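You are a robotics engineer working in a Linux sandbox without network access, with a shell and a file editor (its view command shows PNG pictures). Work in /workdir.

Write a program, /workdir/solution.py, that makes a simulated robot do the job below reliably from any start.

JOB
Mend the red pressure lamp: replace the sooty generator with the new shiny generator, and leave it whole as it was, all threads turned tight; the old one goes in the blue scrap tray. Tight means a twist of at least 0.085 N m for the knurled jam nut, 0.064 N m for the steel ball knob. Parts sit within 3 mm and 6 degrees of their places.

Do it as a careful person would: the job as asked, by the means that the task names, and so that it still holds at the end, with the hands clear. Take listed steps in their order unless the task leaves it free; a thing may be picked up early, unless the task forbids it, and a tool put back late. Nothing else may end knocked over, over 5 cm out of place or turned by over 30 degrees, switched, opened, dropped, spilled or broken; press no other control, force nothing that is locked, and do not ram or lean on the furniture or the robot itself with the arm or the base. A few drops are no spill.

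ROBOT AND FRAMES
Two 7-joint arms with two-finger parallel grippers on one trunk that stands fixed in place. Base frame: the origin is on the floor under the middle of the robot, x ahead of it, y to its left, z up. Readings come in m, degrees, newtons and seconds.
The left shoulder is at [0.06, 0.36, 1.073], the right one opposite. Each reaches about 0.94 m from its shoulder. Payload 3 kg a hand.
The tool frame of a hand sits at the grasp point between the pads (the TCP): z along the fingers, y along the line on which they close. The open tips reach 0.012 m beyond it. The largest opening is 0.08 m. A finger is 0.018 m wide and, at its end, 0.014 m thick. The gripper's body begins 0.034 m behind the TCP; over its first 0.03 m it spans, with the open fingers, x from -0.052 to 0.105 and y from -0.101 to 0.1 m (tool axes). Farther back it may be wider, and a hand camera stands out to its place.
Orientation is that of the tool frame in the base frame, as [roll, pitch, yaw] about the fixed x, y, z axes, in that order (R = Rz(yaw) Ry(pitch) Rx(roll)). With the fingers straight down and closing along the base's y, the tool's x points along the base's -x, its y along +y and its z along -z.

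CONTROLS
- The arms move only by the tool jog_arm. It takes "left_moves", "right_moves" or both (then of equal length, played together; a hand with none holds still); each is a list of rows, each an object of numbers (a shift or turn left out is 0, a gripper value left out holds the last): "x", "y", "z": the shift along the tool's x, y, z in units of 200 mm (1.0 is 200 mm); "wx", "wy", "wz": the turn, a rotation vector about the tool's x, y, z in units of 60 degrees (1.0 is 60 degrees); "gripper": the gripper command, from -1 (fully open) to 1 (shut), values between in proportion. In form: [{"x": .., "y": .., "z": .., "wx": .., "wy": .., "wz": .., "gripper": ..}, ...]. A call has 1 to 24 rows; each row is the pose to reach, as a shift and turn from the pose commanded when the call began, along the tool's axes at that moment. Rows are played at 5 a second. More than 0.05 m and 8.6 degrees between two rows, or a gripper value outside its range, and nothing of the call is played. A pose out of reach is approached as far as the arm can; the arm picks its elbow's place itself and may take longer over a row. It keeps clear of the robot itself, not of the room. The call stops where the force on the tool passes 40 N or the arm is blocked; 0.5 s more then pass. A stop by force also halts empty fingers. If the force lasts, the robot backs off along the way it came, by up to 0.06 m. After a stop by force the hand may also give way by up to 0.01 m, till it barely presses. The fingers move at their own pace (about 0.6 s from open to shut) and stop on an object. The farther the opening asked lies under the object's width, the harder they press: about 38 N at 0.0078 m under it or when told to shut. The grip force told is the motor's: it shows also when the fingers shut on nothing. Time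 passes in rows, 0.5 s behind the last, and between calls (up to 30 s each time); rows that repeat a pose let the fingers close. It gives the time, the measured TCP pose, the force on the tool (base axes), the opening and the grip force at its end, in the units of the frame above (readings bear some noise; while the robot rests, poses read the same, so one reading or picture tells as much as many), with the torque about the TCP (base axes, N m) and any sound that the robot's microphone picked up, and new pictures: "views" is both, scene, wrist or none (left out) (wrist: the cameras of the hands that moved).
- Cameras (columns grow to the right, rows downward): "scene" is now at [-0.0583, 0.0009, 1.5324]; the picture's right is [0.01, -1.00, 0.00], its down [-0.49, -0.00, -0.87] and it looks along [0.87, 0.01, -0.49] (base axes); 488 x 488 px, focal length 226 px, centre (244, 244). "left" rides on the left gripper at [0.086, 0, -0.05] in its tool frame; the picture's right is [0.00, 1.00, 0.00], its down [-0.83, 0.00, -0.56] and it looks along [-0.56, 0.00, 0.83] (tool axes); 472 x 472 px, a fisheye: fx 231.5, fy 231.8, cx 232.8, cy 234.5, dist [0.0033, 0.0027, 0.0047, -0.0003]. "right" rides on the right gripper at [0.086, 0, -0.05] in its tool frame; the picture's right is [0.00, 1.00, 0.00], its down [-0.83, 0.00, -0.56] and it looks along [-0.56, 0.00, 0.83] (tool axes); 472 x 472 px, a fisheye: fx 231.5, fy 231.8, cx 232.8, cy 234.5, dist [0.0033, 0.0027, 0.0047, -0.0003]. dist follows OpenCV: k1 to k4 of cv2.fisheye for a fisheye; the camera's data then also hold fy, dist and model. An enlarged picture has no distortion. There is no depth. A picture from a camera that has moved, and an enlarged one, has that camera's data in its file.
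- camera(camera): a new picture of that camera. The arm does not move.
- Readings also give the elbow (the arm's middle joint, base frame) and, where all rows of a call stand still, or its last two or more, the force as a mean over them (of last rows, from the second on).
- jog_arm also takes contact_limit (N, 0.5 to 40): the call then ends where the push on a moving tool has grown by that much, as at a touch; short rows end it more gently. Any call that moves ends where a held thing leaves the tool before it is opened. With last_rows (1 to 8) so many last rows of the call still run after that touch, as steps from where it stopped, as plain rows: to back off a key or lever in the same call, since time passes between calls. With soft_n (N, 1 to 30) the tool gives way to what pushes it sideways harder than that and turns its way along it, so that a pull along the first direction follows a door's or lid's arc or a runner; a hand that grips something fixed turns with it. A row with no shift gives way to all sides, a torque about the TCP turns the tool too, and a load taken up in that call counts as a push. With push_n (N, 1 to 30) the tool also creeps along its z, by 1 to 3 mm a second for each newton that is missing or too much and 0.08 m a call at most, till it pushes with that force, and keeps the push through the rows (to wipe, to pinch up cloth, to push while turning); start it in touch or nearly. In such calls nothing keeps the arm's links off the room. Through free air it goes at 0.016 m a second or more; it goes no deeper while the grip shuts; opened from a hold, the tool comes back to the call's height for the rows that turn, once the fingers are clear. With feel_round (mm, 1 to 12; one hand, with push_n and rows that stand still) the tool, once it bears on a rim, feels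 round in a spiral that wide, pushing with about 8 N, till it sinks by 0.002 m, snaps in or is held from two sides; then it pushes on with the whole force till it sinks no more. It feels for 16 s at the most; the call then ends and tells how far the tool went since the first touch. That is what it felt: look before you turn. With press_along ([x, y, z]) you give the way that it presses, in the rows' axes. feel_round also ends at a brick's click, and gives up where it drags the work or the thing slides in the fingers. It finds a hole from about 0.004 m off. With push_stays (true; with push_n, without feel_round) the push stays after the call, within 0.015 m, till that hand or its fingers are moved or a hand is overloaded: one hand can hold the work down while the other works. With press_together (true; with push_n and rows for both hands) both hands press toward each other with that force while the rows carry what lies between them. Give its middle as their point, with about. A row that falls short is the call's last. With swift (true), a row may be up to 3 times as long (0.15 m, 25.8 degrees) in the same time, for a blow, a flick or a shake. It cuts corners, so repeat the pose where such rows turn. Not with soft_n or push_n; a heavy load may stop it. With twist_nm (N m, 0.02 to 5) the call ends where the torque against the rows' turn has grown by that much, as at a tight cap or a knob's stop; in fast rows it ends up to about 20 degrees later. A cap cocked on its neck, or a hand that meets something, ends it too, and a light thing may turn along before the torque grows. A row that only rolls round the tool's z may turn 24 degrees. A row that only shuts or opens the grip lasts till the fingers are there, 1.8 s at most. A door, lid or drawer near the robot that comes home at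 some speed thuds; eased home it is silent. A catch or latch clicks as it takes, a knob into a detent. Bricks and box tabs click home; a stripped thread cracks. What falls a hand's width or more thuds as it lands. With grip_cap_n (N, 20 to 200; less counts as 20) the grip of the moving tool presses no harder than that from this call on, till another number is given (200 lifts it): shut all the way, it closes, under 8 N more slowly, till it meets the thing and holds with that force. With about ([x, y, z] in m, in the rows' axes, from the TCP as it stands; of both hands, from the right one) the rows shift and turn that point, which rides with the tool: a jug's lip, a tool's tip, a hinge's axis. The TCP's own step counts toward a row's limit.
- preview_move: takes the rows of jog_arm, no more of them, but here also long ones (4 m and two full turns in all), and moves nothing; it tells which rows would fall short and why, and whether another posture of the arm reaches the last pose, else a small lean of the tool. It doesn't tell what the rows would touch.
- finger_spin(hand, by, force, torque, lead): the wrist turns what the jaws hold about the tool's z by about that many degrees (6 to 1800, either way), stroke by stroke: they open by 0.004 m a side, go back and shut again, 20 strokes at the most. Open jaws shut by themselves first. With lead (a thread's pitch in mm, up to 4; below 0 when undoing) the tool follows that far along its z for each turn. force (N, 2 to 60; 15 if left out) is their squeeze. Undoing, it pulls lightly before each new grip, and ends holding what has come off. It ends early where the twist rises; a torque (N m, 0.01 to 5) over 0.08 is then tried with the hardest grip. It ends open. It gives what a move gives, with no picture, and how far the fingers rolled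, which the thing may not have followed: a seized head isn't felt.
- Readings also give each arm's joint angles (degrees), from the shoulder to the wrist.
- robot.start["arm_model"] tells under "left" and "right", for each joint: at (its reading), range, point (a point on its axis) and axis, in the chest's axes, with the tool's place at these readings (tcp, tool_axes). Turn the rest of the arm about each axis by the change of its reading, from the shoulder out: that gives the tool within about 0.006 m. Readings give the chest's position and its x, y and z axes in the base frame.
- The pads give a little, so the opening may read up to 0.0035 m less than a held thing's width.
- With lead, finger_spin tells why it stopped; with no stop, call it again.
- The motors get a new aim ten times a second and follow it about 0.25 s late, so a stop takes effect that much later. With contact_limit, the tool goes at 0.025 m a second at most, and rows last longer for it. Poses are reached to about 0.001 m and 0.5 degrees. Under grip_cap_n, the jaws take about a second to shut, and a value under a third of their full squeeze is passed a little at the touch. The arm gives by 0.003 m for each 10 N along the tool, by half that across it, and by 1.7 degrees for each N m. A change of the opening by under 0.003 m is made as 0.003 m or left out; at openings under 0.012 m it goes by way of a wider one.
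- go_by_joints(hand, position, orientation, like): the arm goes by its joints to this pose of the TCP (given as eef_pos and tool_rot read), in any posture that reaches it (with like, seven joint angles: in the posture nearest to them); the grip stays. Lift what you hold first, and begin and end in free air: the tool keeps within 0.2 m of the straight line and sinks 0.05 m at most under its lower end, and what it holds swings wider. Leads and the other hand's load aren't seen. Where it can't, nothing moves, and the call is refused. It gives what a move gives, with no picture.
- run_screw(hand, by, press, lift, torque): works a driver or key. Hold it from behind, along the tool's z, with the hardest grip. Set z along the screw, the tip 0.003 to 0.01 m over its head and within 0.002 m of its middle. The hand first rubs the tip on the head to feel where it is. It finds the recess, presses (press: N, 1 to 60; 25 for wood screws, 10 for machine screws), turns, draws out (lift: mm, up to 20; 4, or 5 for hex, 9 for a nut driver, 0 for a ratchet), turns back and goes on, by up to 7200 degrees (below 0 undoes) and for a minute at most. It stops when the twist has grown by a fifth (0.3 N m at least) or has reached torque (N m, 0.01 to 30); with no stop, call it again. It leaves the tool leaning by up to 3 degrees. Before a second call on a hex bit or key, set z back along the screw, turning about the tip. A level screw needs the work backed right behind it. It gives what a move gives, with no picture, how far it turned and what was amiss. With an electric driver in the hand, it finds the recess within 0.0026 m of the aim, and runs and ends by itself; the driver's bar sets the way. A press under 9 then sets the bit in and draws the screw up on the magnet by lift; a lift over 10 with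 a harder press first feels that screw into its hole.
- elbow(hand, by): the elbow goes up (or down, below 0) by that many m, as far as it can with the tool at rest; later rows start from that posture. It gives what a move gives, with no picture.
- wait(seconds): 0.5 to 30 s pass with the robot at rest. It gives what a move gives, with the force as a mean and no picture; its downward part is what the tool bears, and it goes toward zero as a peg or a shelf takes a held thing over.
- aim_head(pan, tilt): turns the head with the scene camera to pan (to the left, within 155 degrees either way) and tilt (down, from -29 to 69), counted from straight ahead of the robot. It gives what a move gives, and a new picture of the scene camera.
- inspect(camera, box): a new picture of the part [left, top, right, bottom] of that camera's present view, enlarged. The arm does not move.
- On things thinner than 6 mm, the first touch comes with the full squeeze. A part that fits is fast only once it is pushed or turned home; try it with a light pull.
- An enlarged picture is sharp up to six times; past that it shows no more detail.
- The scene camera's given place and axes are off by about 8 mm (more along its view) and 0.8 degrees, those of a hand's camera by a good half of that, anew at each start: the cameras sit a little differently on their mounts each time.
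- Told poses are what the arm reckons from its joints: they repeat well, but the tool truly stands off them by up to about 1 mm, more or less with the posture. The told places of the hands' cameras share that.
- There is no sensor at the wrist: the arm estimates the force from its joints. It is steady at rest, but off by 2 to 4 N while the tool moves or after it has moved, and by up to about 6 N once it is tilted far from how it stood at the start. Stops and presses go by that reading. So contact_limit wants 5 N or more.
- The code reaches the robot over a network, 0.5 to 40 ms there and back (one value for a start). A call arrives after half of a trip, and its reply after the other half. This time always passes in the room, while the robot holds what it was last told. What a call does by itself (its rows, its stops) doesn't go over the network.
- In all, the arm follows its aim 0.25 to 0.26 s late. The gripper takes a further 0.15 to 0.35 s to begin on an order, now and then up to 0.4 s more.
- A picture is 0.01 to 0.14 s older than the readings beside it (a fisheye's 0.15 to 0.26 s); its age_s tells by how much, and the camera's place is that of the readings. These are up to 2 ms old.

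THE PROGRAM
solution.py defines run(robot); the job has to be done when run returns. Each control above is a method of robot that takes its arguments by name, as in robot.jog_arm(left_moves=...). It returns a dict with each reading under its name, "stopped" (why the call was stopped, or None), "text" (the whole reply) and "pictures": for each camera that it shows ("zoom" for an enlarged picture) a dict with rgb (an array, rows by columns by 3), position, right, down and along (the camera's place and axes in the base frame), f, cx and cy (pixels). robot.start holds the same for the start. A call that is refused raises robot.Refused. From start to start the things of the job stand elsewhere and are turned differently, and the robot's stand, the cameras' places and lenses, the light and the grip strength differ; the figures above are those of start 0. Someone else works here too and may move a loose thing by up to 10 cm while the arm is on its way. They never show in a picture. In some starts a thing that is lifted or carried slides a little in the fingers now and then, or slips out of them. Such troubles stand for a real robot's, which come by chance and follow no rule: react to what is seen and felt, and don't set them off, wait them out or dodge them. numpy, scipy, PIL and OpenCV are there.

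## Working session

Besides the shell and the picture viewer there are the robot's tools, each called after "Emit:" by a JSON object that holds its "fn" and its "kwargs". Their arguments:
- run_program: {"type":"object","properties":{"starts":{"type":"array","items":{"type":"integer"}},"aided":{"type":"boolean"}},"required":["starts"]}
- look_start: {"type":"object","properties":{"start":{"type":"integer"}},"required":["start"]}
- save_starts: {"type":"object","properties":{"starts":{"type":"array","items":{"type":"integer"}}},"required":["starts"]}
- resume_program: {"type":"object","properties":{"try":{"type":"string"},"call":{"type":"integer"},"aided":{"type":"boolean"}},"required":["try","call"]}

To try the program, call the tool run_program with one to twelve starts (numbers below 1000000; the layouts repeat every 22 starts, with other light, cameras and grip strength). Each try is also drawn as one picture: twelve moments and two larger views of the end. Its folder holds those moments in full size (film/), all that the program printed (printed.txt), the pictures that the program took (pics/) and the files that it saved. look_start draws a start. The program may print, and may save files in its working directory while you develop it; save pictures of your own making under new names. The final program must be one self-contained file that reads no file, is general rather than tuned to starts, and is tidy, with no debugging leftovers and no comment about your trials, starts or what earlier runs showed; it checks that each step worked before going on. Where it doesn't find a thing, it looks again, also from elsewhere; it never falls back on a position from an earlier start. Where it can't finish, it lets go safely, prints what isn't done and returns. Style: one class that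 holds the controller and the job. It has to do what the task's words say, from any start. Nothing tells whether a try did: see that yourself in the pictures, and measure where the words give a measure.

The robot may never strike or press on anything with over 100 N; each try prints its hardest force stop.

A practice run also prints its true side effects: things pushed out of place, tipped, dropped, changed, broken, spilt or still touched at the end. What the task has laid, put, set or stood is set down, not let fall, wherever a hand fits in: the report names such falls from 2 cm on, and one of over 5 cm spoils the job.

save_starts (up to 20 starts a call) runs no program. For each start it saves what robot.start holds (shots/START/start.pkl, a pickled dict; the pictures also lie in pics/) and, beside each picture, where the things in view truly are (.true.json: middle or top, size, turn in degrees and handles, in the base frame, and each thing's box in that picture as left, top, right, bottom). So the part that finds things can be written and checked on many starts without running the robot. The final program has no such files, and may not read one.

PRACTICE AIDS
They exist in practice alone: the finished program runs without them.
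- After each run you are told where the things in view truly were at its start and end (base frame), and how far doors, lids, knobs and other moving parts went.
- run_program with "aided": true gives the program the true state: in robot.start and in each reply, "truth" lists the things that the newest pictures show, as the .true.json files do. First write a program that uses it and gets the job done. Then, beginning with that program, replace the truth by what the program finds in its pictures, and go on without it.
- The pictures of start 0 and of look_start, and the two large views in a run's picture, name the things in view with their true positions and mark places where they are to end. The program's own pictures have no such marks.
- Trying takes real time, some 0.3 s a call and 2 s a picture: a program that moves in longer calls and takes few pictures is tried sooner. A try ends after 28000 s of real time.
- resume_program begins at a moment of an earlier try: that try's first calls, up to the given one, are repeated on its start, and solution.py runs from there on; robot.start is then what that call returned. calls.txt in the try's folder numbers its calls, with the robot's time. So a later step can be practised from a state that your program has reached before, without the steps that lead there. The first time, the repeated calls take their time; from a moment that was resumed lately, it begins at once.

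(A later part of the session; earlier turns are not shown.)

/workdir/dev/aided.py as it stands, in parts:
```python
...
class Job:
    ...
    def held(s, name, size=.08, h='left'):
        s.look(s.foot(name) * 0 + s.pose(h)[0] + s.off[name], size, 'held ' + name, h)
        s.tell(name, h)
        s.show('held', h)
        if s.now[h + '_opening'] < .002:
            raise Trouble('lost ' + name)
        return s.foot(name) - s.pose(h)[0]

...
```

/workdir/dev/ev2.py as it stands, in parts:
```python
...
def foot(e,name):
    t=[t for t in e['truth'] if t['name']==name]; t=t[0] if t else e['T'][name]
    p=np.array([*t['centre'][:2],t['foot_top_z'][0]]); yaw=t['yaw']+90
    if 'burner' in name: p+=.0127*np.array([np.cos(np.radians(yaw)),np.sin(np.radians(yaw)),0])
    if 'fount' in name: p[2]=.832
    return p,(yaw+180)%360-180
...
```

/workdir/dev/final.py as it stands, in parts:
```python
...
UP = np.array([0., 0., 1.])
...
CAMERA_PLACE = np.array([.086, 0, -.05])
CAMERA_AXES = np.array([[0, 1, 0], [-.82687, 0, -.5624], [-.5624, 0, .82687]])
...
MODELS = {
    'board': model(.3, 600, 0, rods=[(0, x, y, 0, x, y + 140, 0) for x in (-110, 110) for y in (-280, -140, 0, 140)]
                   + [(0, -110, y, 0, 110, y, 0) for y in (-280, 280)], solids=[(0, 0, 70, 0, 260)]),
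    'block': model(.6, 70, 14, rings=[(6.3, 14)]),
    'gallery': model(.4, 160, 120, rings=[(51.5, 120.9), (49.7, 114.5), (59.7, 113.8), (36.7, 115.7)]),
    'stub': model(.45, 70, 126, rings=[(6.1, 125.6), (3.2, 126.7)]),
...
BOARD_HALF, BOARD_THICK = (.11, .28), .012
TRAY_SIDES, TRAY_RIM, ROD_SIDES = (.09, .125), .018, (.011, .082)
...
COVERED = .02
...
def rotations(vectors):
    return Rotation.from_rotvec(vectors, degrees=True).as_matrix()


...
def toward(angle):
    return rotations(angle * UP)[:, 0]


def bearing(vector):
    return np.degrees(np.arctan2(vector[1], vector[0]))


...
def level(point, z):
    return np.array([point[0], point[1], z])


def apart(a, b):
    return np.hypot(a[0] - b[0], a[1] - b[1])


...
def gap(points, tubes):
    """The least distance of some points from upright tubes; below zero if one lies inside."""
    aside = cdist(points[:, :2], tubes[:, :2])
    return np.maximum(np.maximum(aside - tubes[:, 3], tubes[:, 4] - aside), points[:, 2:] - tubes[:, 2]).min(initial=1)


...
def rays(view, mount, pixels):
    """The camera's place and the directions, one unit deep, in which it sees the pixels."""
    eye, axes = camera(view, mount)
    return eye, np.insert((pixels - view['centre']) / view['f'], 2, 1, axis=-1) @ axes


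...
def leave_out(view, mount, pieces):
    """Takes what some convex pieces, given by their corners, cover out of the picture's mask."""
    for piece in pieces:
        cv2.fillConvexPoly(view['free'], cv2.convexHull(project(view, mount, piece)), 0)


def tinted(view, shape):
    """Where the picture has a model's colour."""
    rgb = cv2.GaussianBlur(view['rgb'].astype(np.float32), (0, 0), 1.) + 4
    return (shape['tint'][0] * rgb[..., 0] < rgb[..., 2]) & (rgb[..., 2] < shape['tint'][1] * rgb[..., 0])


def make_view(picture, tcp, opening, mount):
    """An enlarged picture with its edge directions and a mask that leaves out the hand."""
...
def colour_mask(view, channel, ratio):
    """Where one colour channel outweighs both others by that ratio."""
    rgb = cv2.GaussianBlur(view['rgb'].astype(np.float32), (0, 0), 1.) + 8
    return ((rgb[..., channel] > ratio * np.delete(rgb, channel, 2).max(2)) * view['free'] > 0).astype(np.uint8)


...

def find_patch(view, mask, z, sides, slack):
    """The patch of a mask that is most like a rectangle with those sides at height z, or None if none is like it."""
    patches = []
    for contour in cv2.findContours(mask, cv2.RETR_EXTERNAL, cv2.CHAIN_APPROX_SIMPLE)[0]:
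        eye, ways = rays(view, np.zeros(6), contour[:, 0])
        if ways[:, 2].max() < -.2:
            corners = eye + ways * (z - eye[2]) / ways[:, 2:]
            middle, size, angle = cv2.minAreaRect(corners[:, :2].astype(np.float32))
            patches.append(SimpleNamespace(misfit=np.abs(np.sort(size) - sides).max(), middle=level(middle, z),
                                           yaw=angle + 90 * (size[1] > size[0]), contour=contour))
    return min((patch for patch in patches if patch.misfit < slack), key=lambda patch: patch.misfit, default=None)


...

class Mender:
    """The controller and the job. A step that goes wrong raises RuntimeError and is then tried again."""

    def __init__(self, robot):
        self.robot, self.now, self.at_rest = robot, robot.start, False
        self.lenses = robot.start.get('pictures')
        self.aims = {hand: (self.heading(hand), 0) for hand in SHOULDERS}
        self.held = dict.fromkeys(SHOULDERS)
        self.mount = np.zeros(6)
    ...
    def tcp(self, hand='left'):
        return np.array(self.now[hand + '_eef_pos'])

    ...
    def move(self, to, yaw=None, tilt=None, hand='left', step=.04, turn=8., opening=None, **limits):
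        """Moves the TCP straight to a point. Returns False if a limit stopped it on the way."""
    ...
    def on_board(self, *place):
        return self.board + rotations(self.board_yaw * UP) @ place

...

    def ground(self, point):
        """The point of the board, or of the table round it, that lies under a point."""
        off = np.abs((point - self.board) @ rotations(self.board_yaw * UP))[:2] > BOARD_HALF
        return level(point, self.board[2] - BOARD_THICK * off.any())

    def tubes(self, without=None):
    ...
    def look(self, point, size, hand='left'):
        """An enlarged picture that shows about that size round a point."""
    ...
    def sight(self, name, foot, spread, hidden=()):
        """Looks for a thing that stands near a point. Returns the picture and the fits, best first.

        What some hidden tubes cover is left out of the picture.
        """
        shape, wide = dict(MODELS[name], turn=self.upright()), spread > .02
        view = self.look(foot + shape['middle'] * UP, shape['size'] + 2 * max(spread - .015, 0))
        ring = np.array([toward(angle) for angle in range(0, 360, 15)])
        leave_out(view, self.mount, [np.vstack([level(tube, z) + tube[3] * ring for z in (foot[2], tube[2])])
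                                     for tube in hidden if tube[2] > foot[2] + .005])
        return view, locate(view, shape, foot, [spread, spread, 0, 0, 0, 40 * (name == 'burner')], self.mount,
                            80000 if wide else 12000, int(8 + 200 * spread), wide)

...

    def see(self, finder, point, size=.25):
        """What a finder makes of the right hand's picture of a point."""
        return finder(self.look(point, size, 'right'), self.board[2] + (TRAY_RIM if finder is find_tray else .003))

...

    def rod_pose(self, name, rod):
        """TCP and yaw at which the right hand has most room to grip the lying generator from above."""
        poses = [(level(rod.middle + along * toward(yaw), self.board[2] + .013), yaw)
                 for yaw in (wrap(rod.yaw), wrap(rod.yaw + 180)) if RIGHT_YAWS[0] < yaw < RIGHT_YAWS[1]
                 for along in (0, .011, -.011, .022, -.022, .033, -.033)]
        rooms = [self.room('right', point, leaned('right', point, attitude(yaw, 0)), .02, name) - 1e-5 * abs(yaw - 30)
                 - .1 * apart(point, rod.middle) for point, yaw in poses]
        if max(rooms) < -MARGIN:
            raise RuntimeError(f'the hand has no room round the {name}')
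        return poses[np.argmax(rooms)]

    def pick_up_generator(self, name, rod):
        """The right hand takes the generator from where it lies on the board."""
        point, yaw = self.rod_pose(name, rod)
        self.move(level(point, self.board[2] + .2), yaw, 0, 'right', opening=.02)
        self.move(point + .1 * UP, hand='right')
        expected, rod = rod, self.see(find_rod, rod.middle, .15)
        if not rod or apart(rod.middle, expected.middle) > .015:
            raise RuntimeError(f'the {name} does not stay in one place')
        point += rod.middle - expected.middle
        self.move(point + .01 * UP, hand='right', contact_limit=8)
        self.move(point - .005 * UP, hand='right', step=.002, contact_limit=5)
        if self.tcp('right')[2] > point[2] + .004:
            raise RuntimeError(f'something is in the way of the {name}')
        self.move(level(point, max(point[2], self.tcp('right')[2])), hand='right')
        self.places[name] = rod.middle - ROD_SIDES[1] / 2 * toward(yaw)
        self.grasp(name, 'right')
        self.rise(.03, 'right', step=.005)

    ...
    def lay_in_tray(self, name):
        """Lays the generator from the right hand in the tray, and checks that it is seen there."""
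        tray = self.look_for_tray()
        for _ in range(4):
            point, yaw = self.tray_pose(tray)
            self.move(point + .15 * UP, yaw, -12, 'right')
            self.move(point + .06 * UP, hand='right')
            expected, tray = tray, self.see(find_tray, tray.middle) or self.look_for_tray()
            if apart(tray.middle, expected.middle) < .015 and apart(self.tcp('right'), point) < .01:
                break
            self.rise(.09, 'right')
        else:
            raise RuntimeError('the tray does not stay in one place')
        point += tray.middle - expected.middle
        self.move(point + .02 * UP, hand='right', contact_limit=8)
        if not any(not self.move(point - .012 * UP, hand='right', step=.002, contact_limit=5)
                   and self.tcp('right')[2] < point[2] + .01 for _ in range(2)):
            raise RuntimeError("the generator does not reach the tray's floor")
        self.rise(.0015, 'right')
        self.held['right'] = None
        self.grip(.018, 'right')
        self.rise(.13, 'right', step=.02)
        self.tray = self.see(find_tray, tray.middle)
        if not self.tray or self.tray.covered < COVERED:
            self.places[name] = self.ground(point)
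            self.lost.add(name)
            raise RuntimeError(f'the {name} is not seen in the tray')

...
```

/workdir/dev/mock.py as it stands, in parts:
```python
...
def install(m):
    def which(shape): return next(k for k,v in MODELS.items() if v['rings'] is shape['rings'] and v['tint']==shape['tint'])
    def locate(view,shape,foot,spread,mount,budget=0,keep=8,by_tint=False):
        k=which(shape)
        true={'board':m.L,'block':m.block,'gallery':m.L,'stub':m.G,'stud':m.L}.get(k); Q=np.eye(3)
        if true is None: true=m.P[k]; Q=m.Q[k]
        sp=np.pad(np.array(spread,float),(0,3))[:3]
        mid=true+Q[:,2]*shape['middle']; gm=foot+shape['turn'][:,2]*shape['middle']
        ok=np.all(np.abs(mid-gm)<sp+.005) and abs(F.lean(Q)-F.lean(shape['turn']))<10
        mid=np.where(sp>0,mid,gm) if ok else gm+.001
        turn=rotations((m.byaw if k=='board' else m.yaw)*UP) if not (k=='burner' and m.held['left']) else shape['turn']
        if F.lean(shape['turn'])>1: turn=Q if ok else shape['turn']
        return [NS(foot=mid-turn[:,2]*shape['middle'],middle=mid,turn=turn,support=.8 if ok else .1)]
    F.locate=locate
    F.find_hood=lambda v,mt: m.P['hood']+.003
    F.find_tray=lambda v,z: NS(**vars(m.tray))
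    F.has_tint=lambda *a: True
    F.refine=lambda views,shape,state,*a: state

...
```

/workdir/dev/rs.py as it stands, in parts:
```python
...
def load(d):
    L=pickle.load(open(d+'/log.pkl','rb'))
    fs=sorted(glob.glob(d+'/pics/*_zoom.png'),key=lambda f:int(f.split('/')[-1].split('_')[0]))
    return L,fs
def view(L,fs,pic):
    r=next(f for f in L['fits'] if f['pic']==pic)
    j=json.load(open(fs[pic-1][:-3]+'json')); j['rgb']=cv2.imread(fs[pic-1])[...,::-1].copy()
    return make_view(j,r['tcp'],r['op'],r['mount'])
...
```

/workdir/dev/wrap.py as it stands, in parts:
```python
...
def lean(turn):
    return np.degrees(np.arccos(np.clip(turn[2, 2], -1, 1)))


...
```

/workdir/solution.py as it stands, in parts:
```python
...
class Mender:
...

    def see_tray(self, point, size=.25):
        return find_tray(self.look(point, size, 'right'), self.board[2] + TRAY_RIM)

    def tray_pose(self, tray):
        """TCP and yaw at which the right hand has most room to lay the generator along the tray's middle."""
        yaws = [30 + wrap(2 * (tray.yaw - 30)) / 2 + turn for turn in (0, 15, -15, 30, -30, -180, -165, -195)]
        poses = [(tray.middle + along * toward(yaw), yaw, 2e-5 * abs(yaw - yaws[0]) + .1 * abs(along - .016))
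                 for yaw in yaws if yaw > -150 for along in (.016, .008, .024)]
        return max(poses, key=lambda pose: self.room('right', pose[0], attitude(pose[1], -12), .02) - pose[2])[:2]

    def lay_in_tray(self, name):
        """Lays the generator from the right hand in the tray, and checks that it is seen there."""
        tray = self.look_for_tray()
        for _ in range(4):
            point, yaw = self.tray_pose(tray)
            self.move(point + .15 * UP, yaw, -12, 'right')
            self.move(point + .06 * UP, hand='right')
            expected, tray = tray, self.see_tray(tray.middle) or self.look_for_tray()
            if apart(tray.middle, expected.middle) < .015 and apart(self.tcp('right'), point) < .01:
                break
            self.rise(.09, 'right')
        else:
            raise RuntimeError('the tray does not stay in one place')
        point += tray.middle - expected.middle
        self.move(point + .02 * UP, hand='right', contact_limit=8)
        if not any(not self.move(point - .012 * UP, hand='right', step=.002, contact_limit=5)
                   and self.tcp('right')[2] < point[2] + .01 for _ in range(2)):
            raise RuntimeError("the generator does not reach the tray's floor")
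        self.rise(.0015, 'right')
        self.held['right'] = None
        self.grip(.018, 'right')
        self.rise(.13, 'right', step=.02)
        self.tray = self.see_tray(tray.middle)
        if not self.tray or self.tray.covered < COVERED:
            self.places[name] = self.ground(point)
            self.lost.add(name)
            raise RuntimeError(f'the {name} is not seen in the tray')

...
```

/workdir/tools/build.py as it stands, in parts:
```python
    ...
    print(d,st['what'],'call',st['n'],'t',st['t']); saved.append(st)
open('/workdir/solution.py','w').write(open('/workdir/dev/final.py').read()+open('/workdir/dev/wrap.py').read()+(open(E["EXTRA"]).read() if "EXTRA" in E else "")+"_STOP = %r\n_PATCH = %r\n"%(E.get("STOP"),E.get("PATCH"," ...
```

View /tmp/m.png

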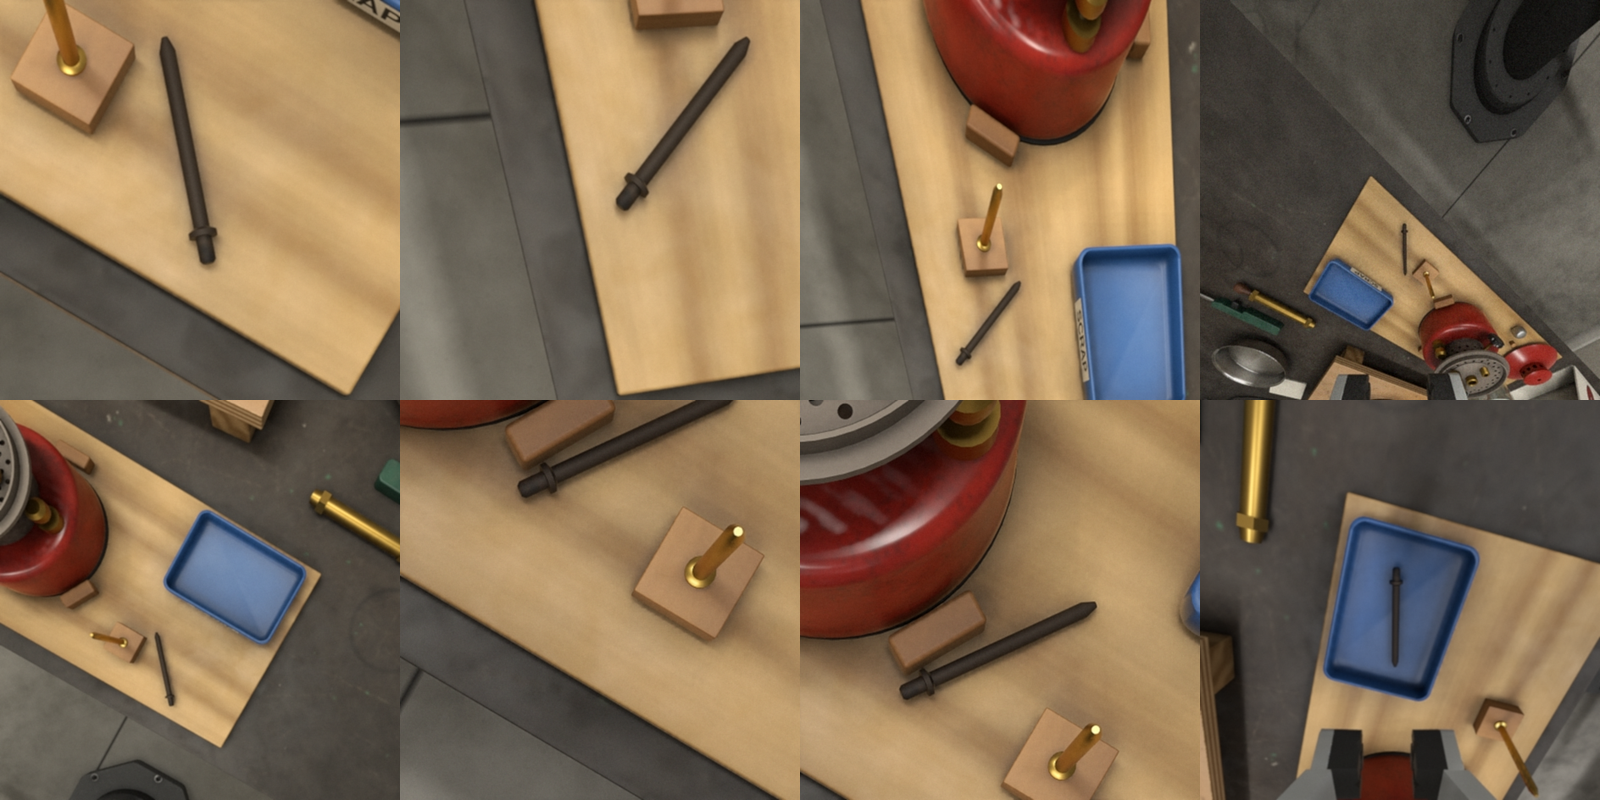

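```bash
cd /workdir; python3 - <<'E'
import re
p='dev/final.py'; s=open(p).read()
a=s.index('def find_patch(view'); b=s.index('class Mender:')
s=s[:a]+'''def find_patches(view, mask, z, sides, slack):
    """The patches of a mask that are like a rectangle with those sides at height z, the best first."""
    patches = []
    for contour in cv2.findContours(mask.astype(np.uint8), cv2.RETR_EXTERNAL, cv2.CHAIN_APPROX_SIMPLE)[0]:
        eye, ways = rays(view, np.zeros(6), contour[:, 0])
        if ways[:, 2].max() < -.2:
            corners = eye + ways * (z - eye[2]) / ways[:, 2:]
            middle, size, angle = cv2.minAreaRect(corners[:, :2].astype(np.float32))
            misfit = np.abs(np.sort(size) - sides).max()
            if misfit < slack:
                inside = cv2.drawContours(np.zeros(mask.shape, np.uint8), [contour], -1, 1, cv2.FILLED)
                patches.append(SimpleNamespace(misfit=misfit, middle=level(middle, z), inside=inside,
                                               yaw=angle + 90 * (size[1] > size[0])))
    return sorted(patches, key=lambda patch: patch.misfit)


def find_tray(view, z):
    """The blue tray whose rim is at height z, with the covered share of its floor, or None."""
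    blue = colour_mask(view, 2, 1.25)
    for tray in find_patches(view, cv2.morphologyEx(blue, cv2.MORPH_CLOSE, np.ones((25, 25))), z, TRAY_SIDES, .025):
        depth = cv2.distanceTransform(tray.inside, cv2.DIST_L2, 5)
        floor = (depth >= .35 * depth.max()) * view['free'] > 0
        tray.covered = (floor > blue).sum() / max(floor.sum(), 1)
        return tray
    return None


def find_rod(view, z):
    """The sooty generator where it lies at height z, dark and grey with wood round it, or None."""
    red, green, _ = cv2.split(cv2.GaussianBlur(view['rgb'].astype(np.float32), (0, 0), 1.))
    grey = tinted(view, MODELS['old generator'])
    dark = red < .6 * cv2.morphologyEx(red, cv2.MORPH_CLOSE, np.ones((int(view['f'] / 12),) * 2))
    for rod in find_patches(view, dark * grey * view['free'] > 0, z, ROD_SIDES, .009):
        distance = cv2.distanceTransform(1 - rod.inside, cv2.DIST_L2, 5) / np.sqrt(rod.inside.sum())
        if (~grey & (green > .6 * red))[(distance > .15) & (distance < .3)].mean() > .75:
            return rod
    return None


'''+s[b:]
open(p,'w').write(s)
E
cat > dev/rod1.py <<'E'
from rs import *
def pv(f):
    j=json.load(open(f[:-3]+'json')); j['rgb']=cv2.imread(f)[...,::-1].copy()
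    tool=Rotation.from_matrix(np.array([j[a] for a in ('right','down','along')]).T@CAMERA_AXES).as_matrix()
    return make_view(j,np.array(j['position'])-tool@CAMERA_PLACE,.03,np.zeros(6))
if __name__=='__main__':
  for run in sys.argv[1:]:
    out=[]
    fs=sorted(glob.glob(f'/workdir/runs/{run}/pics/*_zoom.png'))
    for f in fs:
        v=pv(f); r=find_rod(v,.835)
        if r: out.append((f[-12:-9],*np.round(r.middle[:2],3).tolist(),round(r.yaw),round(r.misfit*1000)))
    print(run,len(fs),len(out),out[:40])
E
cd dev; time OMP_NUM_THREADS=1 python3 rod1.py 058_start54 043_start16 058_start63 058_start42 058_start43 058_start50
```

```text
058_start54 90 3 [('015', 1.049, 0.31, 52, 7), ('352', 0.639, -0.024, 39, 2), ('407', 0.641, -0.025, 41, 5)]
043_start16 67 7 [('164', 1.003, 0.208, 178, 9), ('341', 0.722, -0.029, 146, 4), ('343', 0.724, -0.03, 146, 1), ('344', 0.724, -0.031, 145, 1), ('346', 0.722, -0.03, 145, 4), ('347', 0.724, -0.03, 146, 1), ('348', 0.724, -0.03, 147, 0)]
058_start63 103 3 [('015', 1.095, 0.254, 53, 6), ('157', 1.1, 0.066, 145, 1), ('522', 0.813, -0.03, 178, 4)]
058_start42 93 2 [('005', 0.762, 0.066, 173, 8), ('576', 0.769, 0.064, 164, 4)]
058_start43 94 1 [('158', 1.099, 0.03, 154, 9)]
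058_start50 98 1 [('015', 0.997, 0.209, 53, 4)]/workdir/dev/final.py:478: RuntimeWarning: Mean of empty slice.
  if (~grey & (green > .6 * red))[(distance > .15) & (distance < .3)].mean() > .75:
numpy/_core/_methods.py:144: RuntimeWarning: invalid value encountered in scalar divide
  ret = ret.dtype.type(ret / rcount)

real	0m18.147s
user	0m17.306s
sys	0m0.487s
```

```bash
cd /workdir/dev; cat > /tmp/r2.py <<'E'
import sys; sys.path.insert(0,'/workdir/dev')
from rod1 import *
ims=[]
for run,n in [('058_start54',370),('058_start54',379),('058_start54',395),('058_start63',522),('058_start42',5),('058_start42',576),('058_start54',15),('058_start63',157)]:
    v=pv(f'/workdir/runs/{run}/pics/{n:03d}_zoom.png')
    red, green, _ = cv2.split(cv2.GaussianBlur(v['rgb'].astype(np.float32), (0, 0), 1.))
    grey = tinted(v, MODELS['old generator'])
    dark = red < .6 * cv2.morphologyEx(red, cv2.MORPH_CLOSE, np.ones((int(v['f'] / 12),) * 2))
    im=v['rgb'].copy(); im2=np.dstack([dark*255,grey*128,(~grey&(green>.6*red))*255]).astype(np.uint8)
    for rod in find_patches(v,dark*grey*v['free']>0,.835,ROD_SIDES,.009):
        distance = cv2.distanceTransform(1 - rod.inside, cv2.DIST_L2, 5) / np.sqrt(rod.inside.sum())
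        ring=(distance > .15) & (distance < .3)
        print(run,n,rod.misfit,rod.inside.sum(),(~grey & (green > .6 * red))[ring].mean(),v['rgb'][rod.inside>0].mean(0),v['rgb'][ring].mean(0))
        im[ring]=(0,255,0)
    ims.append(np.vstack([cv2.resize(im,(230,230)),cv2.resize(im2,(230,230))]))
cv2.imwrite('/tmp/m.png',np.hstack(ims)[...,::-1])
E
python3 /tmp/r2.py
```

```text
058_start54 370 0.002344948768615726 4954 0.579982126899017 [68.74525636 57.40775131 45.52543399] [188.76005362 155.35358951 110.48942508]
058_start54 379 0.0029687784314155613 1326 0.561570493753718 [75.40196078 62.62895928 48.61010558] [191.56395003 157.68649613 112.33016062]
058_start63 522 0.00364420789480209 1629 0.9 [56.11786372 56.97483118 63.10865562] [155.71666667 127.43148148  88.78796296]
058_start63 522 0.005301421105861667 1428 0.04716981132075472 [46.44187675 41.79761905 36.70938375] [90.06752731 82.25571003 73.19712016]
058_start42 5 0.007593857526779171 582 0.8452088452088452 [ 64.92955326  78.10309278 100.31443299] [136.02457002 110.86977887  76.69041769]
058_start42 576 0.003968828298151494 1631 0.7987866531850354 [55.746168   72.26425506 98.40527284] [123.02831143 100.22548028  70.0364004 ]
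058_start54 15 0.006581479623913766 552 0.990990990990991 [63.24094203 57.15036232 47.51811594] [134.34534535  98.91891892  59.41441441]
058_start63 157 0.0012662112116813666 279 0.839041095890411 [25.6953405  23.11827957 25.80286738] [55.87671233 41.25684932 27.94863014]
058_start63 157 0.005489362001419071 221 0.0 [18.12217195 17.1040724  15.46606335] [39.97854077 36.96137339 32.74678112]
058_start63 157 0.006824511975049973 207 0.1256544502617801 [26.10628019 24.60386473 21.24154589] [60.59162304 57.21465969 51.20418848]
```

View /tmp/m.png

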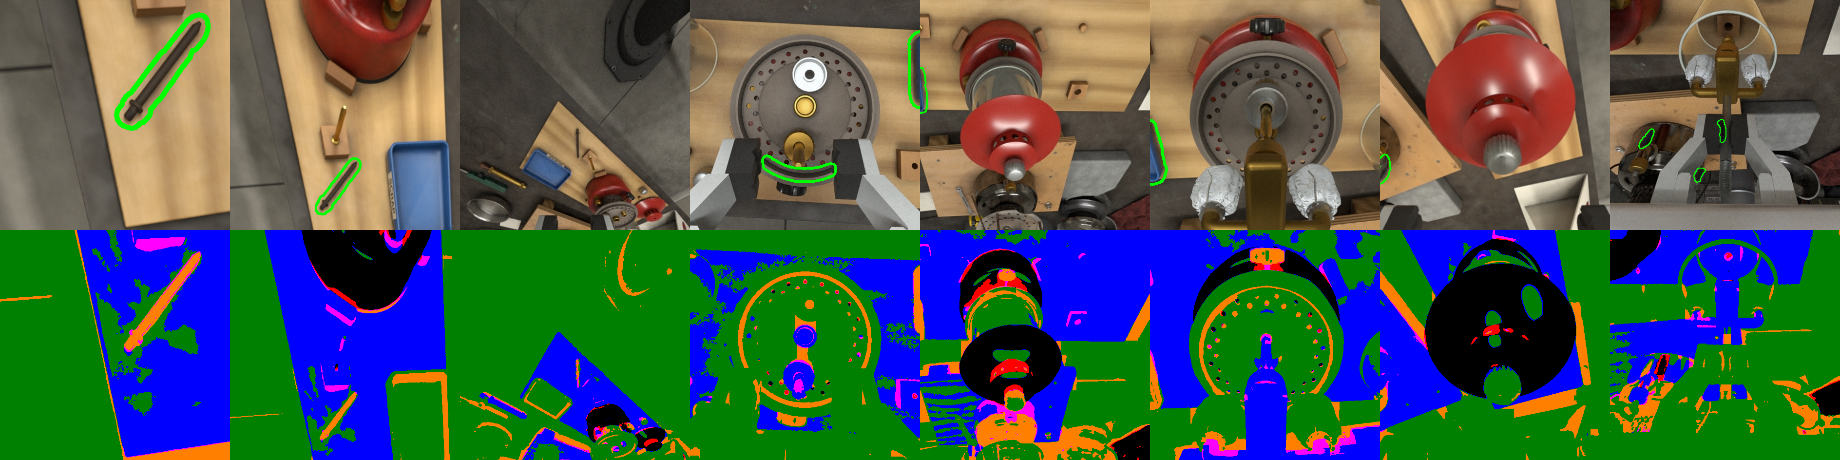

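```bash
cd /workdir; python3 - <<'E'
p='dev/final.py'; s=open(p).read()
a=s.index('def find_rod(view'); b=s.index('class Mender:')
s=s[:a]+'''def find_rods(view, z):
    """What looks like the sooty generator lying at height z: dark and grey, with wood round it."""
    red, green, blue = cv2.split(cv2.GaussianBlur(view['rgb'].astype(np.float32), (0, 0), 1.) + 4)
    dark = red < .65 * cv2.morphologyEx(red, cv2.MORPH_CLOSE, np.ones((int(view['f'] / 12),) * 2))
    grey, wood = ((green > .65 * red) & (low * red < blue) & (blue < high * red) for low, high in ((.5, 1.15), (0, .8)))
    for rod in find_patches(view, dark * grey * view['free'] > 0, z, ROD_SIDES, .009):
        distance = cv2.distanceTransform(1 - rod.inside, cv2.DIST_L2, 5) / np.sqrt(rod.inside.sum())
        beside = (distance > .15) & (distance < .3)
        if (wood & beside).sum() > .75 * beside.sum():
            yield rod


'''+s[b:]
a=s.index('    def see(self, finder'); b=s.index('    def rod_pose(')
s=s[:a]+'''    def see_tray(self, point, size=.25):
        return find_tray(self.look(point, size, 'right'), self.board[2] + TRAY_RIM)

    def see_rod(self, point, size=.15):
        rods = find_rods(self.look(point, size, 'right'), self.board[2] + .003)
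        return next((rod for rod in rods if self.is_over_board(rod.middle)), None)

    def look_round(self, see):
        """What the right hand's camera first sees in that way from some places over the board, or None."""
        for place in ((-.06, -.19, .24), (0, -.25, .3), (-.03, -.12, .3)):
            self.move(level(self.tcp('right'), max(self.tcp('right')[2], self.board[2] + .2)), hand='right')
            self.move(self.on_board(*place), 40, 0, 'right')
            found = see(level(self.tcp('right'), self.board[2]), .45)
            if found:
                return found
        return None

    def look_for_tray(self):
        self.tray = self.look_round(self.see_tray)
        if not self.tray:
            raise RuntimeError('the blue tray is nowhere to be seen')
        return self.tray

'''+s[b:]
s=s.replace('''    def ground(self, point):
        """The point of the board, or of the table round it, that lies under a point."""
        off = np.abs((point - self.board) @ rotations(self.board_yaw * UP))[:2] > BOARD_HALF
        return level(point, self.board[2] - BOARD_THICK * off.any())
''','''    def is_over_board(self, point):
        return (np.abs((point - self.board) @ rotations(self.board_yaw * UP))[:2] < BOARD_HALF).all()

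    def ground(self, point):
        """The point of the board, or of the table round it, that lies under a point."""
        return level(point, self.board[2] - (0 if self.is_over_board(point) else BOARD_THICK))
''')
s=s.replace("self.see(find_rod, rod.middle, .15)","self.see_rod(rod.middle)").replace("self.see(find_tray, tray.middle)","self.see_tray(tray.middle)")
open(p,'w').write(s)
E
grep -n "find_rod\|self.see(" dev/final.py
cat > dev/rod1.py <<'E'
from rs import *
def pv(f):
    j=json.load(open(f[:-3]+'json')); j['rgb']=cv2.imread(f)[...,::-1].copy()
    tool=Rotation.from_matrix(np.array([j[a] for a in ('right','down','along')]).T@CAMERA_AXES).as_matrix()
    return make_view(j,np.array(j['position'])-tool@CAMERA_PLACE,.03,np.zeros(6))
if __name__=='__main__':
  for run in sys.argv[1:]:
    out=[]
    fs=sorted(glob.glob(f'/workdir/runs/{run}/pics/*_zoom.png'))
    for f in fs:
        v=pv(f)
        for r in find_rods(v,.835):
          if r.middle[0]<.9: out.append((f[-12:-9],*np.round(r.middle[:2],3).tolist(),round(r.yaw),round(r.misfit*1000)))
    print(run,len(fs),len(out),out[:40])
E
cd dev; time OMP_NUM_THREADS=1 python3 rod1.py 058_start54 043_start16 058_start{63,42,43,49,50,51,53,57,58,59,61}
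```

```text
471:def find_rods(view, z):
1142:        rods = find_rods(self.look(point, size, 'right'), self.board[2] + .003)
1193:        tray, rod = self.look_for_tray(), self.look_round(find_rod)
058_start54 90 13 [('011', 0.863, -0.126, 90, 7), ('339', 0.64, -0.027, 40, 2), ('350', 0.639, -0.024, 40, 2), ('352', 0.638, -0.024, 42, 1), ('354', 0.638, -0.024, 42, 7), ('370', 0.639, -0.025, 43, 1), ('371', 0.638, -0.025, 43, 2), ('373', 0.713, -0.06, 91, 8), ('375', 0.64, -0.026, 40, 2), ('379', 0.639, -0.025, 42, 1), ('395', 0.641, -0.027, 40, 2), ('401', 0.71, -0.049, 94, 7), ('407', 0.641, -0.024, 41, 2)]
043_start16 67 11 [('341', 0.722, -0.031, 140, 9), ('343', 0.724, -0.03, 145, 6), ('344', 0.724, -0.03, 146, 5), ('346', 0.724, -0.029, 146, 4), ('347', 0.724, -0.03, 146, 5), ('348', 0.724, -0.03, 146, 5), ('371', 0.765, -0.161, 92, 4), ('372', 0.764, -0.16, 94, 3), ('384', 0.765, -0.16, 92, 4), ('385', 0.765, -0.16, 92, 4), ('396', 0.764, -0.16, 94, 4)]
058_start63 103 2 [('005', 0.761, -0.071, 80, 5), ('522', 0.813, -0.03, 178, 5)]
058_start42 93 0 []
058_start43 94 7 [('308', 0.721, 0.102, 45, 4), ('361', 0.83, 0.114, 13, 7), ('373', 0.717, 0.089, 118, 6), ('388', 0.819, 0.04, 69, 7), ('388', 0.697, 0.095, 65, 8), ('392', 0.721, 0.103, 45, 4), ('581', 0.73, 0.061, 86, 8)]
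058_start49 173 0 []
058_start50 98 0 []
058_start51 92 1 [('029', 0.855, 0.212, 5, 9)]
058_start53 92 1 [('185', 0.898, 0.351, 37, 9)]
058_start57 92 1 [('363', 0.878, 0.419, 62, 5)]
058_start58 100 2 [('026', 0.854, -0.229, 89, 7), ('611', 0.856, -0.212, 89, 7)]
058_start59 91 0 []
058_start61 92 10 [('004', 0.81, 0.078, 90, 2), ('006', 0.504, -0.036, 90, 9), ('365', 0.65, 0.021, 136, 5), ('372', 0.683, -0.019, 173, 6), ('387', 0.594, 0.06, 53, 3), ('391', 0.63, 0.063, 34, 8), ('525', 0.594, -0.018, 101, 5), ('526', 0.594, -0.017, 100, 5), ('567', 0.711, -0.014, 145, 3), ('648', 0.633, -0.094, 101, 7)]
real	0m42.059s
user	0m40.429s
sys	0m0.862s
```

```bash
cd /workdir/dev; cat > /tmp/r2.py <<'E'
import sys; sys.path.insert(0,'/workdir/dev')
from rod1 import *
ims=[]
for run,n in [('058_start54',11),('058_start54',373),('058_start54',401),('043_start16',343),('043_start16',372),('058_start63',5),('058_start63',522),('058_start43',308),('058_start43',373),('058_start43',388),('058_start58',26),('058_start61',4),('058_start61',365),('058_start61',372),('058_start61',387),('058_start61',525),('058_start61',567),('058_start61',648)]:
    v=pv(f'/workdir/runs/{run}/pics/{n:03d}_zoom.png')
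    im=v['rgb'].copy()
    for rod in find_rods(v,.835):
        d=cv2.distanceTransform(1 - rod.inside, cv2.DIST_L2, 5)
        print(run,n,round(rod.misfit*1000),rod.inside.sum(),np.median(v['rgb'][rod.inside>0],0),np.median(v['rgb'][(d>5)&(d<12)],0))
        im[(d>1)&(d<4)]=(0,255,0)
    ims.append(cv2.resize(im,(300,300)))
cv2.imwrite('/tmp/m.png',np.vstack([np.hstack(ims[i:i+6]) for i in (0,6,12)])[...,::-1])
E
python3 /tmp/r2.py
```

```text
058_start54 11 7 172 [47. 41. 33.] [87. 78. 61.]
058_start54 373 8 1390 [97. 78. 53.] [168. 139.  99.]
058_start54 401 7 348 [117.  96.  64.] [189. 156. 108.]
043_start16 343 6 6415 [57. 48. 39.] [148. 118.  83.]
043_start16 372 3 599 [90. 73. 49.] [150. 122.  85.]
058_start63 5 5 367 [86. 69. 53.] [164. 138. 101.]
058_start63 522 5 1074 [67. 57. 50.] [151. 122.  88.]
058_start43 308 4 816 [52. 45. 36.] [103.  92.  79.]
058_start43 373 6 829 [59. 52. 43.] [86. 77. 66.]
058_start43 388 7 990 [54.5 48.  39. ] [105.  94.  81.]
058_start43 388 8 1274 [59. 51. 41.] [121. 109.  94.]
058_start43 388 9 2983 [22. 18. 14.] [64. 55. 46.]
058_start58 26 7 141 [53. 44. 34.] [88. 77. 56.]
058_start61 4 2 35 [37. 30. 24.] [168.   73.5  57. ]
058_start61 365 5 1391 [46. 38. 31.] [105.  92.  80.]
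058_start61 372 6 569 [60. 52. 43.] [95. 84. 73.]
058_start61 387 3 838 [60. 51. 42.] [114. 100.  87.]
058_start61 525 5 7542 [43. 36. 30.] [82. 72. 63.]
058_start61 567 3 350 [45. 37. 29.] [108.   94.5  81. ]
058_start61 648 7 759 [82. 71. 60.] [111.  90.  73.]
```

View /tmp/m.png

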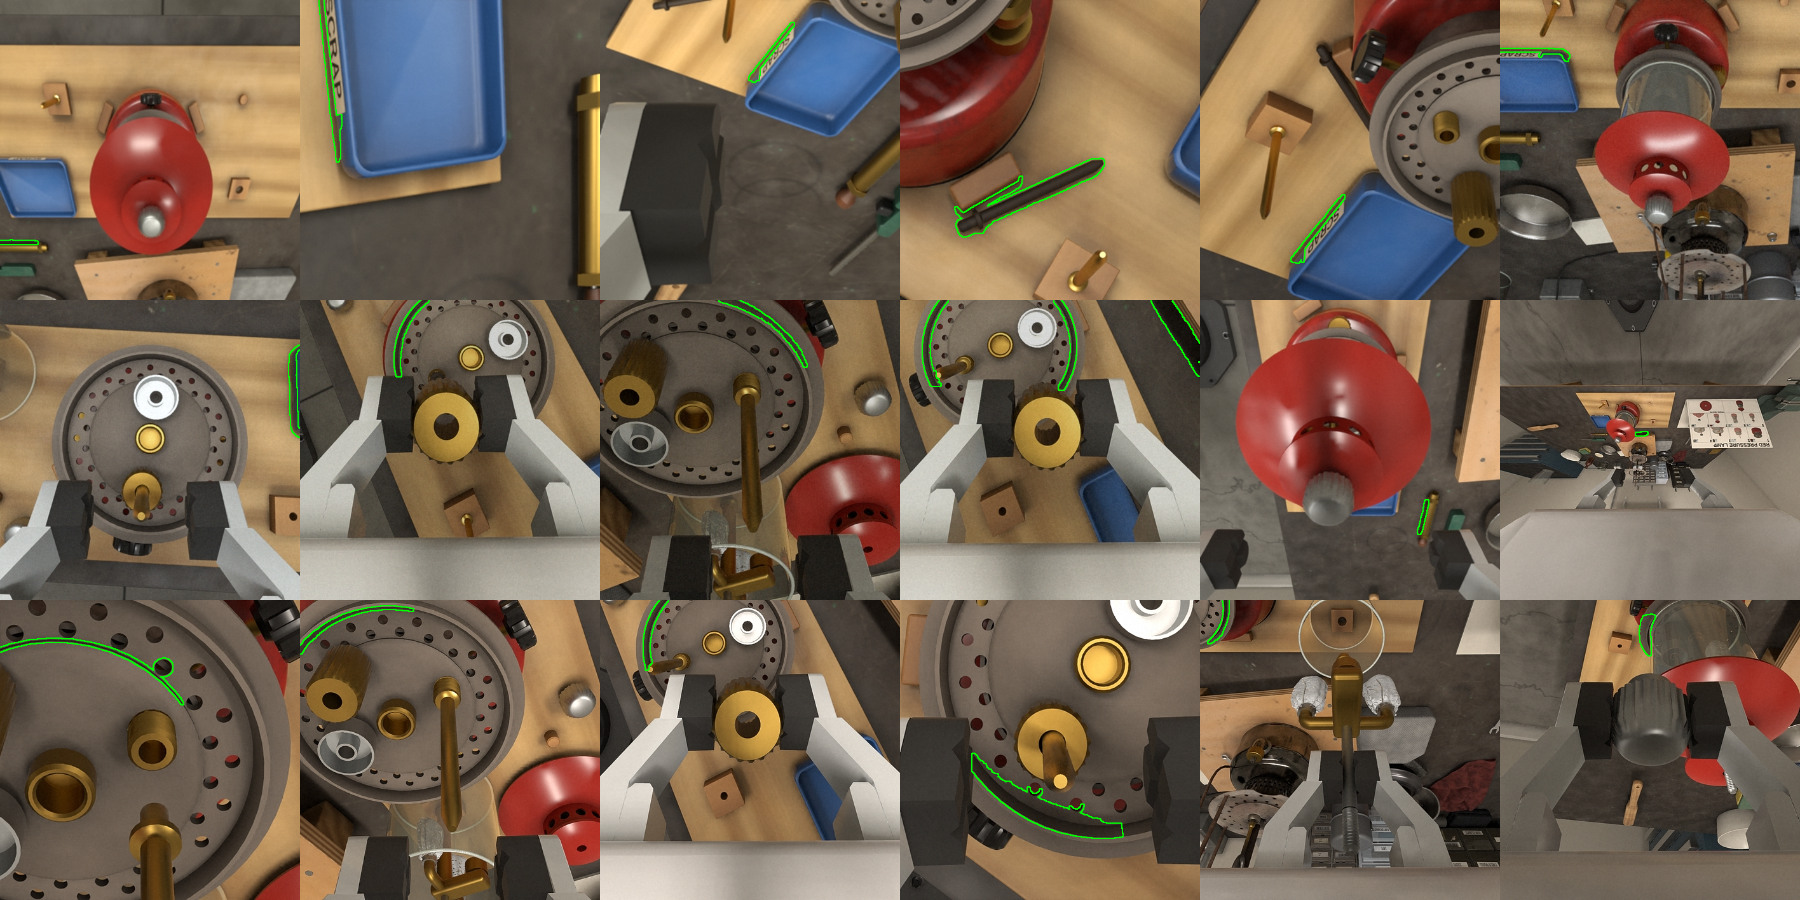

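```bash
cd /workdir; python3 - <<'E'
p='dev/final.py'; s=open(p).read()
s=s.replace("dark = red < .65 * cv2","dark = red < .55 * cv2")
s=s.replace('''def tinted(view, shape):''','''def hulls(tubes, z):
    """The convex pieces that upright tubes make above a height."""
    ring = np.array([toward(angle) for angle in range(0, 360, 15)])
    return [np.vstack([level(tube, end) + tube[3] * ring for end in (z, tube[2])])
            for tube in tubes if tube[2] > z + .005]


def tinted(view, shape):''')
s=s.replace('''        ring = np.array([toward(angle) for angle in range(0, 360, 15)])
        leave_out(view, self.mount, [np.vstack([level(tube, z) + tube[3] * ring for z in (foot[2], tube[2])])
                                     for tube in hidden if tube[2] > foot[2] + .005])
''','''        leave_out(view, self.mount, hulls(hidden, foot[2]))
''')
s=s.replace('''        rods = find_rods(self.look(point, size, 'right'), self.board[2] + .003)
        return next((rod for rod in rods if self.is_over_board(rod.middle)), None)
''','''        """The sooty generator where it lies on the board, clear of other things, or None."""
        view, tubes = self.look(point, size, 'right'), self.tubes('old generator')
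        leave_out(view, np.zeros(6), hulls(tubes[tubes[:, 3] > .03], self.board[2]))
        return next((rod for rod in find_rods(view, self.board[2] + .003)
                     if self.is_over_board(rod.middle) and gap(rod.middle[None], tubes) > .005), None)
''')
s=s.replace('''        tray, rod = self.look_for_tray(), self.look_round(find_rod)
        if rod and apart(rod.middle, tray.middle) > TRAY_SIDES[0] / 2:
            return self.pick_up_generator(name, rod)
        if not rod:
''','''        tray, rod = self.look_for_tray(), self.look_round(self.see_rod)
        if rod:
            self.pick_up_generator(name, rod)
        elif tray.covered < COVERED:
''')
open(p,'w').write(s)
p='dev/mock.py'; s=open(p).read()
s=s.replace("    F.has_tint=","""    def rods(v,z):
        k='old generator'
        if F.lean(m.Q[k])>60 and not m.held['right'] and m.P[k][2]>.5: yield NS(middle=level(m.P[k]+m.Q[k][:,2]*.041,z),yaw=F.bearing(m.Q[k][:,2]))
    F.find_rods=rods
    F.has_tint=""")
open(p,'w').write(s)
E
cd dev; OMP_NUM_THREADS=1 python3 rod1.py 058_start54 043_start16 058_start63 & cd /workdir/dev; time OMP_NUM_THREADS=1 python3 faults.py 2>&1 | tail -90; wait
```

```text
058_start54 90 14 [('339', 0.64, -0.028, 40, 3), ('350', 0.638, -0.023, 43, 4), ('352', 0.639, -0.024, 40, 1), ('370', 0.639, -0.025, 43, 1), ('370', 0.632, -0.121, 171, 3), ('371', 0.638, -0.025, 43, 4), ('375', 0.638, -0.025, 43, 3), ('379', 0.64, -0.026, 40, 2), ('395', 0.64, -0.027, 41, 4), ('401', 0.854, -0.121, 89, 6), ('407', 0.64, -0.024, 43, 3), ('411', 0.708, 0.203, 179, 8), ('419', 0.866, 0.261, 102, 7), ('420', 0.865, 0.263, 104, 6)]
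043_start16 67 9 [('341', 0.722, -0.03, 146, 2), ('343', 0.724, -0.031, 146, 2), ('344', 0.724, -0.03, 146, 3), ('346', 0.724, -0.03, 146, 2), ('347', 0.724, -0.031, 146, 2), ('348', 0.724, -0.03, 146, 2), ('371', 0.719, -0.035, 148, 9), ('384', 0.719, -0.035, 148, 8), ('385', 0.719, -0.035, 148, 8)]
058_start63 103 0 []
   calls 624 {}
  moved cup [0.058 0.07  0.   ]
Trying to fit the cup: the hand has no room round the cup
Trying to fit the cup: the hand has no room round the cup
Trying to fit the cup: the hand has no room round the cup
Trying to fit the cup: the hand has no room round the cup
Not done: fit the cup, fit the burner, fit the globe, fit the hood, tighten the knob
   calls 497 {'knob': [-88, 105, 0], 'hood': [-47, 220, 0], 'globe': [55, 160, 0], 'burner': [55, 160, 3], 'cup': [58, 70, 0]}
  moved cup [0.008 0.03  0.115]
The lamp is mended.
   calls 622 {}
  moved globe [0.055 0.12  0.   ]
The lamp is mended.
   calls 622 {}
  moved burner [0.055 0.11  0.   ]
The lamp is mended.
   calls 622 {}
  moved new generator [-0.01  -0.115  0.004]
The lamp is mended.
   calls 650 {}
  slipped knob [-0.088  0.105  0.   ]
Trying to take off the knob: the knob slipped out of the fingers
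The lamp is mended.
   calls 625 {}
  slipped hood [ 0.00000000e+00 -1.04083409e-17  2.06000000e-01]
Trying to take off the hood: the hood slipped out of the fingers
The lamp is mended.
   calls 619 {}
  slipped globe [0.00000000e+00 8.67361738e-18 1.13000000e-01]
Trying to take off the globe: the globe slipped out of the fingers
The lamp is mended.
   calls 619 {}
  slipped burner [ 0.0000000e+00 -3.2959746e-17  1.1430000e-01]
Trying to pull the burner: the burner slipped out of the fingers
The lamp is mended.
   calls 629 {}
  slipped cup [-2.70000000e-02  3.46944695e-18  1.46000000e-01]
Trying to take off the cup: the cup slipped out of the fingers
The lamp is mended.
   calls 622 {}
  slipped nut [-2.70000000e-02 -1.04083409e-17  1.21500000e-01]
Trying to unscrew the jam nut: the nut slipped out of the fingers
The lamp is mended.
   calls 626 {}
  slipped new generator [-0.06  -0.135  0.004]
Trying to fit the new generator: the new generator slipped out of the fingers
The lamp is mended.
   calls 619 {}
  slipped nut [ 0.005 -0.032  0.115]
Trying to tighten the jam nut: the nut slipped out of the fingers
The lamp is mended.
   calls 619 {}
  slipped cup [ 2.8000000e-02 -6.9388939e-18  1.1500000e-01]
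Trying to fit the cup: the cup slipped out of the fingers
The lamp is mended.
   calls 619 {}
  slipped burner [0.055 0.16  0.003]
Trying to fit the burner: the burner slipped out of the fingers
The lamp is mended.
   calls 619 {}
  slipped globe [0.055 0.16  0.   ]
Trying to fit the globe: the globe slipped out of the fingers
The lamp is mended.
   calls 619 {}
  slipped hood [-0.047  0.22   0.   ]
Trying to fit the hood: the hood slipped out of the fingers
The lamp is mended.
   calls 619 {}
  slipped knob [-0.088  0.105  0.   ]
Trying to tighten the knob: the knob slipped out of the fingers
The lamp is mended.
   calls 619 {}
  slipped old
Trying to scrap the sooty generator: the old generator slipped out of the fingers
The lamp is mended.
   calls 646 {}
  dropped nut (-0.027, -0.12) 90 56
Trying to tighten the jam nut: the nut slipped out of the fingers
Trying to tighten the jam nut: the nut is not seen standing anywhere
Trying to tighten the jam nut: the nut is not seen standing anywhere
Trying to tighten the jam nut: the nut is not seen standing anywhere
Not done: tighten the jam nut, fit the cup, fit the burner, fit the globe, fit the hood, tighten the knob
   calls 494 {'knob': [-88, 105, 0], 'hood': [-47, 220, 0], 'globe': [55, 160, 0], 'burner': [55, 160, 3], 'cup': [28, 0, 115], 'nut': [-35, -132, 10]}
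  dropped old generator (-0.03, -0.09) 90 56
Trying to scrap the sooty generator: the old generator slipped out of the fingers
Trying to scrap the sooty generator: the hand has no room round the old generator
Trying to scrap the sooty generator: the hand has no room round the old generator
Trying to scrap the sooty generator: the hand has no room round the old generator
Not done: scrap the sooty generator, fit the new generator, tighten the jam nut, fit the cup, fit the burner, fit the globe, fit the hood, tighten the knob
   calls 340 {'knob': [-88, 105, 0], 'hood': [-47, 220, 0], 'globe': [55, 160, 0], 'burner': [55, 160, 3], 'cup': [28, 0, 115], 'nut': [5, -32, 115], 'new generator': [-60, -135, 4]}
real	0m23.119s
user	0m30.618s
sys	0m1.309s
```

```bash
cd /workdir; python3 - <<'E'
p='dev/final.py'; s=open(p).read()
old=s[s.index("        distance = cv2.distanceTransform(1 - rod.inside"):s.index("            yield rod")]
s=s.replace(old,"""        distance = cv2.distanceTransform(1 - np.pad(rod.inside, 50), cv2.DIST_L2, 5) / np.sqrt(rod.inside.sum())
        if np.pad(wood, 50)[(distance > .15) & (distance < .3)].mean() > .75:
""")
open(p,'w').write(s)
E
cd dev; OMP_NUM_THREADS=1 python3 rod1.py 058_start54 043_start16; cd ..; sed -n 300,335p runs/058_start54/calls.txt | cut -c1-220; cat runs/058_start54/printed.txt; ls runs/058_start54; ls -d runs/*start10 runs/*start32 runs/*start19 runs/*start41; ls runs/*start10/log.pkl runs/*start32/log.pkl
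```

```text
058_start54 90 13 [('339', 0.64, -0.028, 40, 3), ('350', 0.638, -0.023, 43, 4), ('352', 0.639, -0.024, 40, 1), ('370', 0.639, -0.025, 43, 1), ('371', 0.638, -0.025, 43, 4), ('375', 0.638, -0.025, 43, 3), ('379', 0.64, -0.026, 40, 2), ('395', 0.64, -0.027, 41, 4), ('401', 0.854, -0.121, 89, 6), ('407', 0.64, -0.024, 43, 3), ('411', 0.708, 0.203, 179, 8), ('419', 0.866, 0.261, 102, 7), ('420', 0.865, 0.263, 104, 6)]
043_start16 67 9 [('341', 0.722, -0.03, 146, 2), ('343', 0.724, -0.031, 146, 2), ('344', 0.724, -0.03, 146, 3), ('346', 0.724, -0.03, 146, 2), ('347', 0.724, -0.031, 146, 2), ('348', 0.724, -0.03, 146, 2), ('371', 0.719, -0.035, 148, 9), ('384', 0.719, -0.035, 148, 8), ('385', 0.719, -0.035, 148, 8)]
300 660.8 s jog_arm
301 661.5 s jog_arm
302 663.8 s jog_arm
303 665.8 s wait
304 666.7 s jog_arm
305 667.8 s jog_arm
306 668.5 s jog_arm
307 670.8 s jog_arm
308 671.5 s jog_arm
309 672.2 s jog_arm
310 675.7 s jog_arm
311 676.7 s wait
312 676.7 s inspect
313 677.5 s jog_arm
314 678.6 s jog_arm
315 679.3 s jog_arm
316 681.6 s jog_arm
317 682.6 s wait
318 682.6 s inspect
319 686.4 s jog_arm
320 687.9 s jog_arm
321 688.9 s wait
322 688.9 s inspect
323 689.0 s inspect
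324 689.6 s inspect
325 689.8 s inspect
326 689.9 s inspect
327 690.0 s inspect
328 690.4 s inspect
329 690.5 s inspect
330 690.6 s inspect
331 690.7 s inspect
332 691.1 s inspect
333 691.2 s inspect
334 691.3 s inspect
335 691.4 s inspect
Trying to scrap the sooty generator: the old generator slipped out of the fingers
Trying to scrap the sooty generator: stopped in row 2 (right hand): the force on the tool passed its limit at 40 N (the readings are from after the stop); the commanded pose is now the measured one
Trying to scrap the sooty generator: stopped in row 2 (right hand): the force on the tool passed its limit at 40 N (the readings are from after the stop); the commanded pose is now the measured one
Trying to scrap the sooty generator: the right hand falls short of its aim
Not done: scrap the sooty generator, fit the new generator, tighten the jam nut, fit the cup, fit the burner, fit the globe, fit the hood, tighten the knob
calls.txt
film
film.png
pics
printed.txt
solution.py
runs/039_start10
runs/041_start10
runs/041_start19
runs/049_start32
runs/049_start41
runs/039_start10/log.pkl
runs/041_start10/log.pkl
runs/049_start32/log.pkl
```

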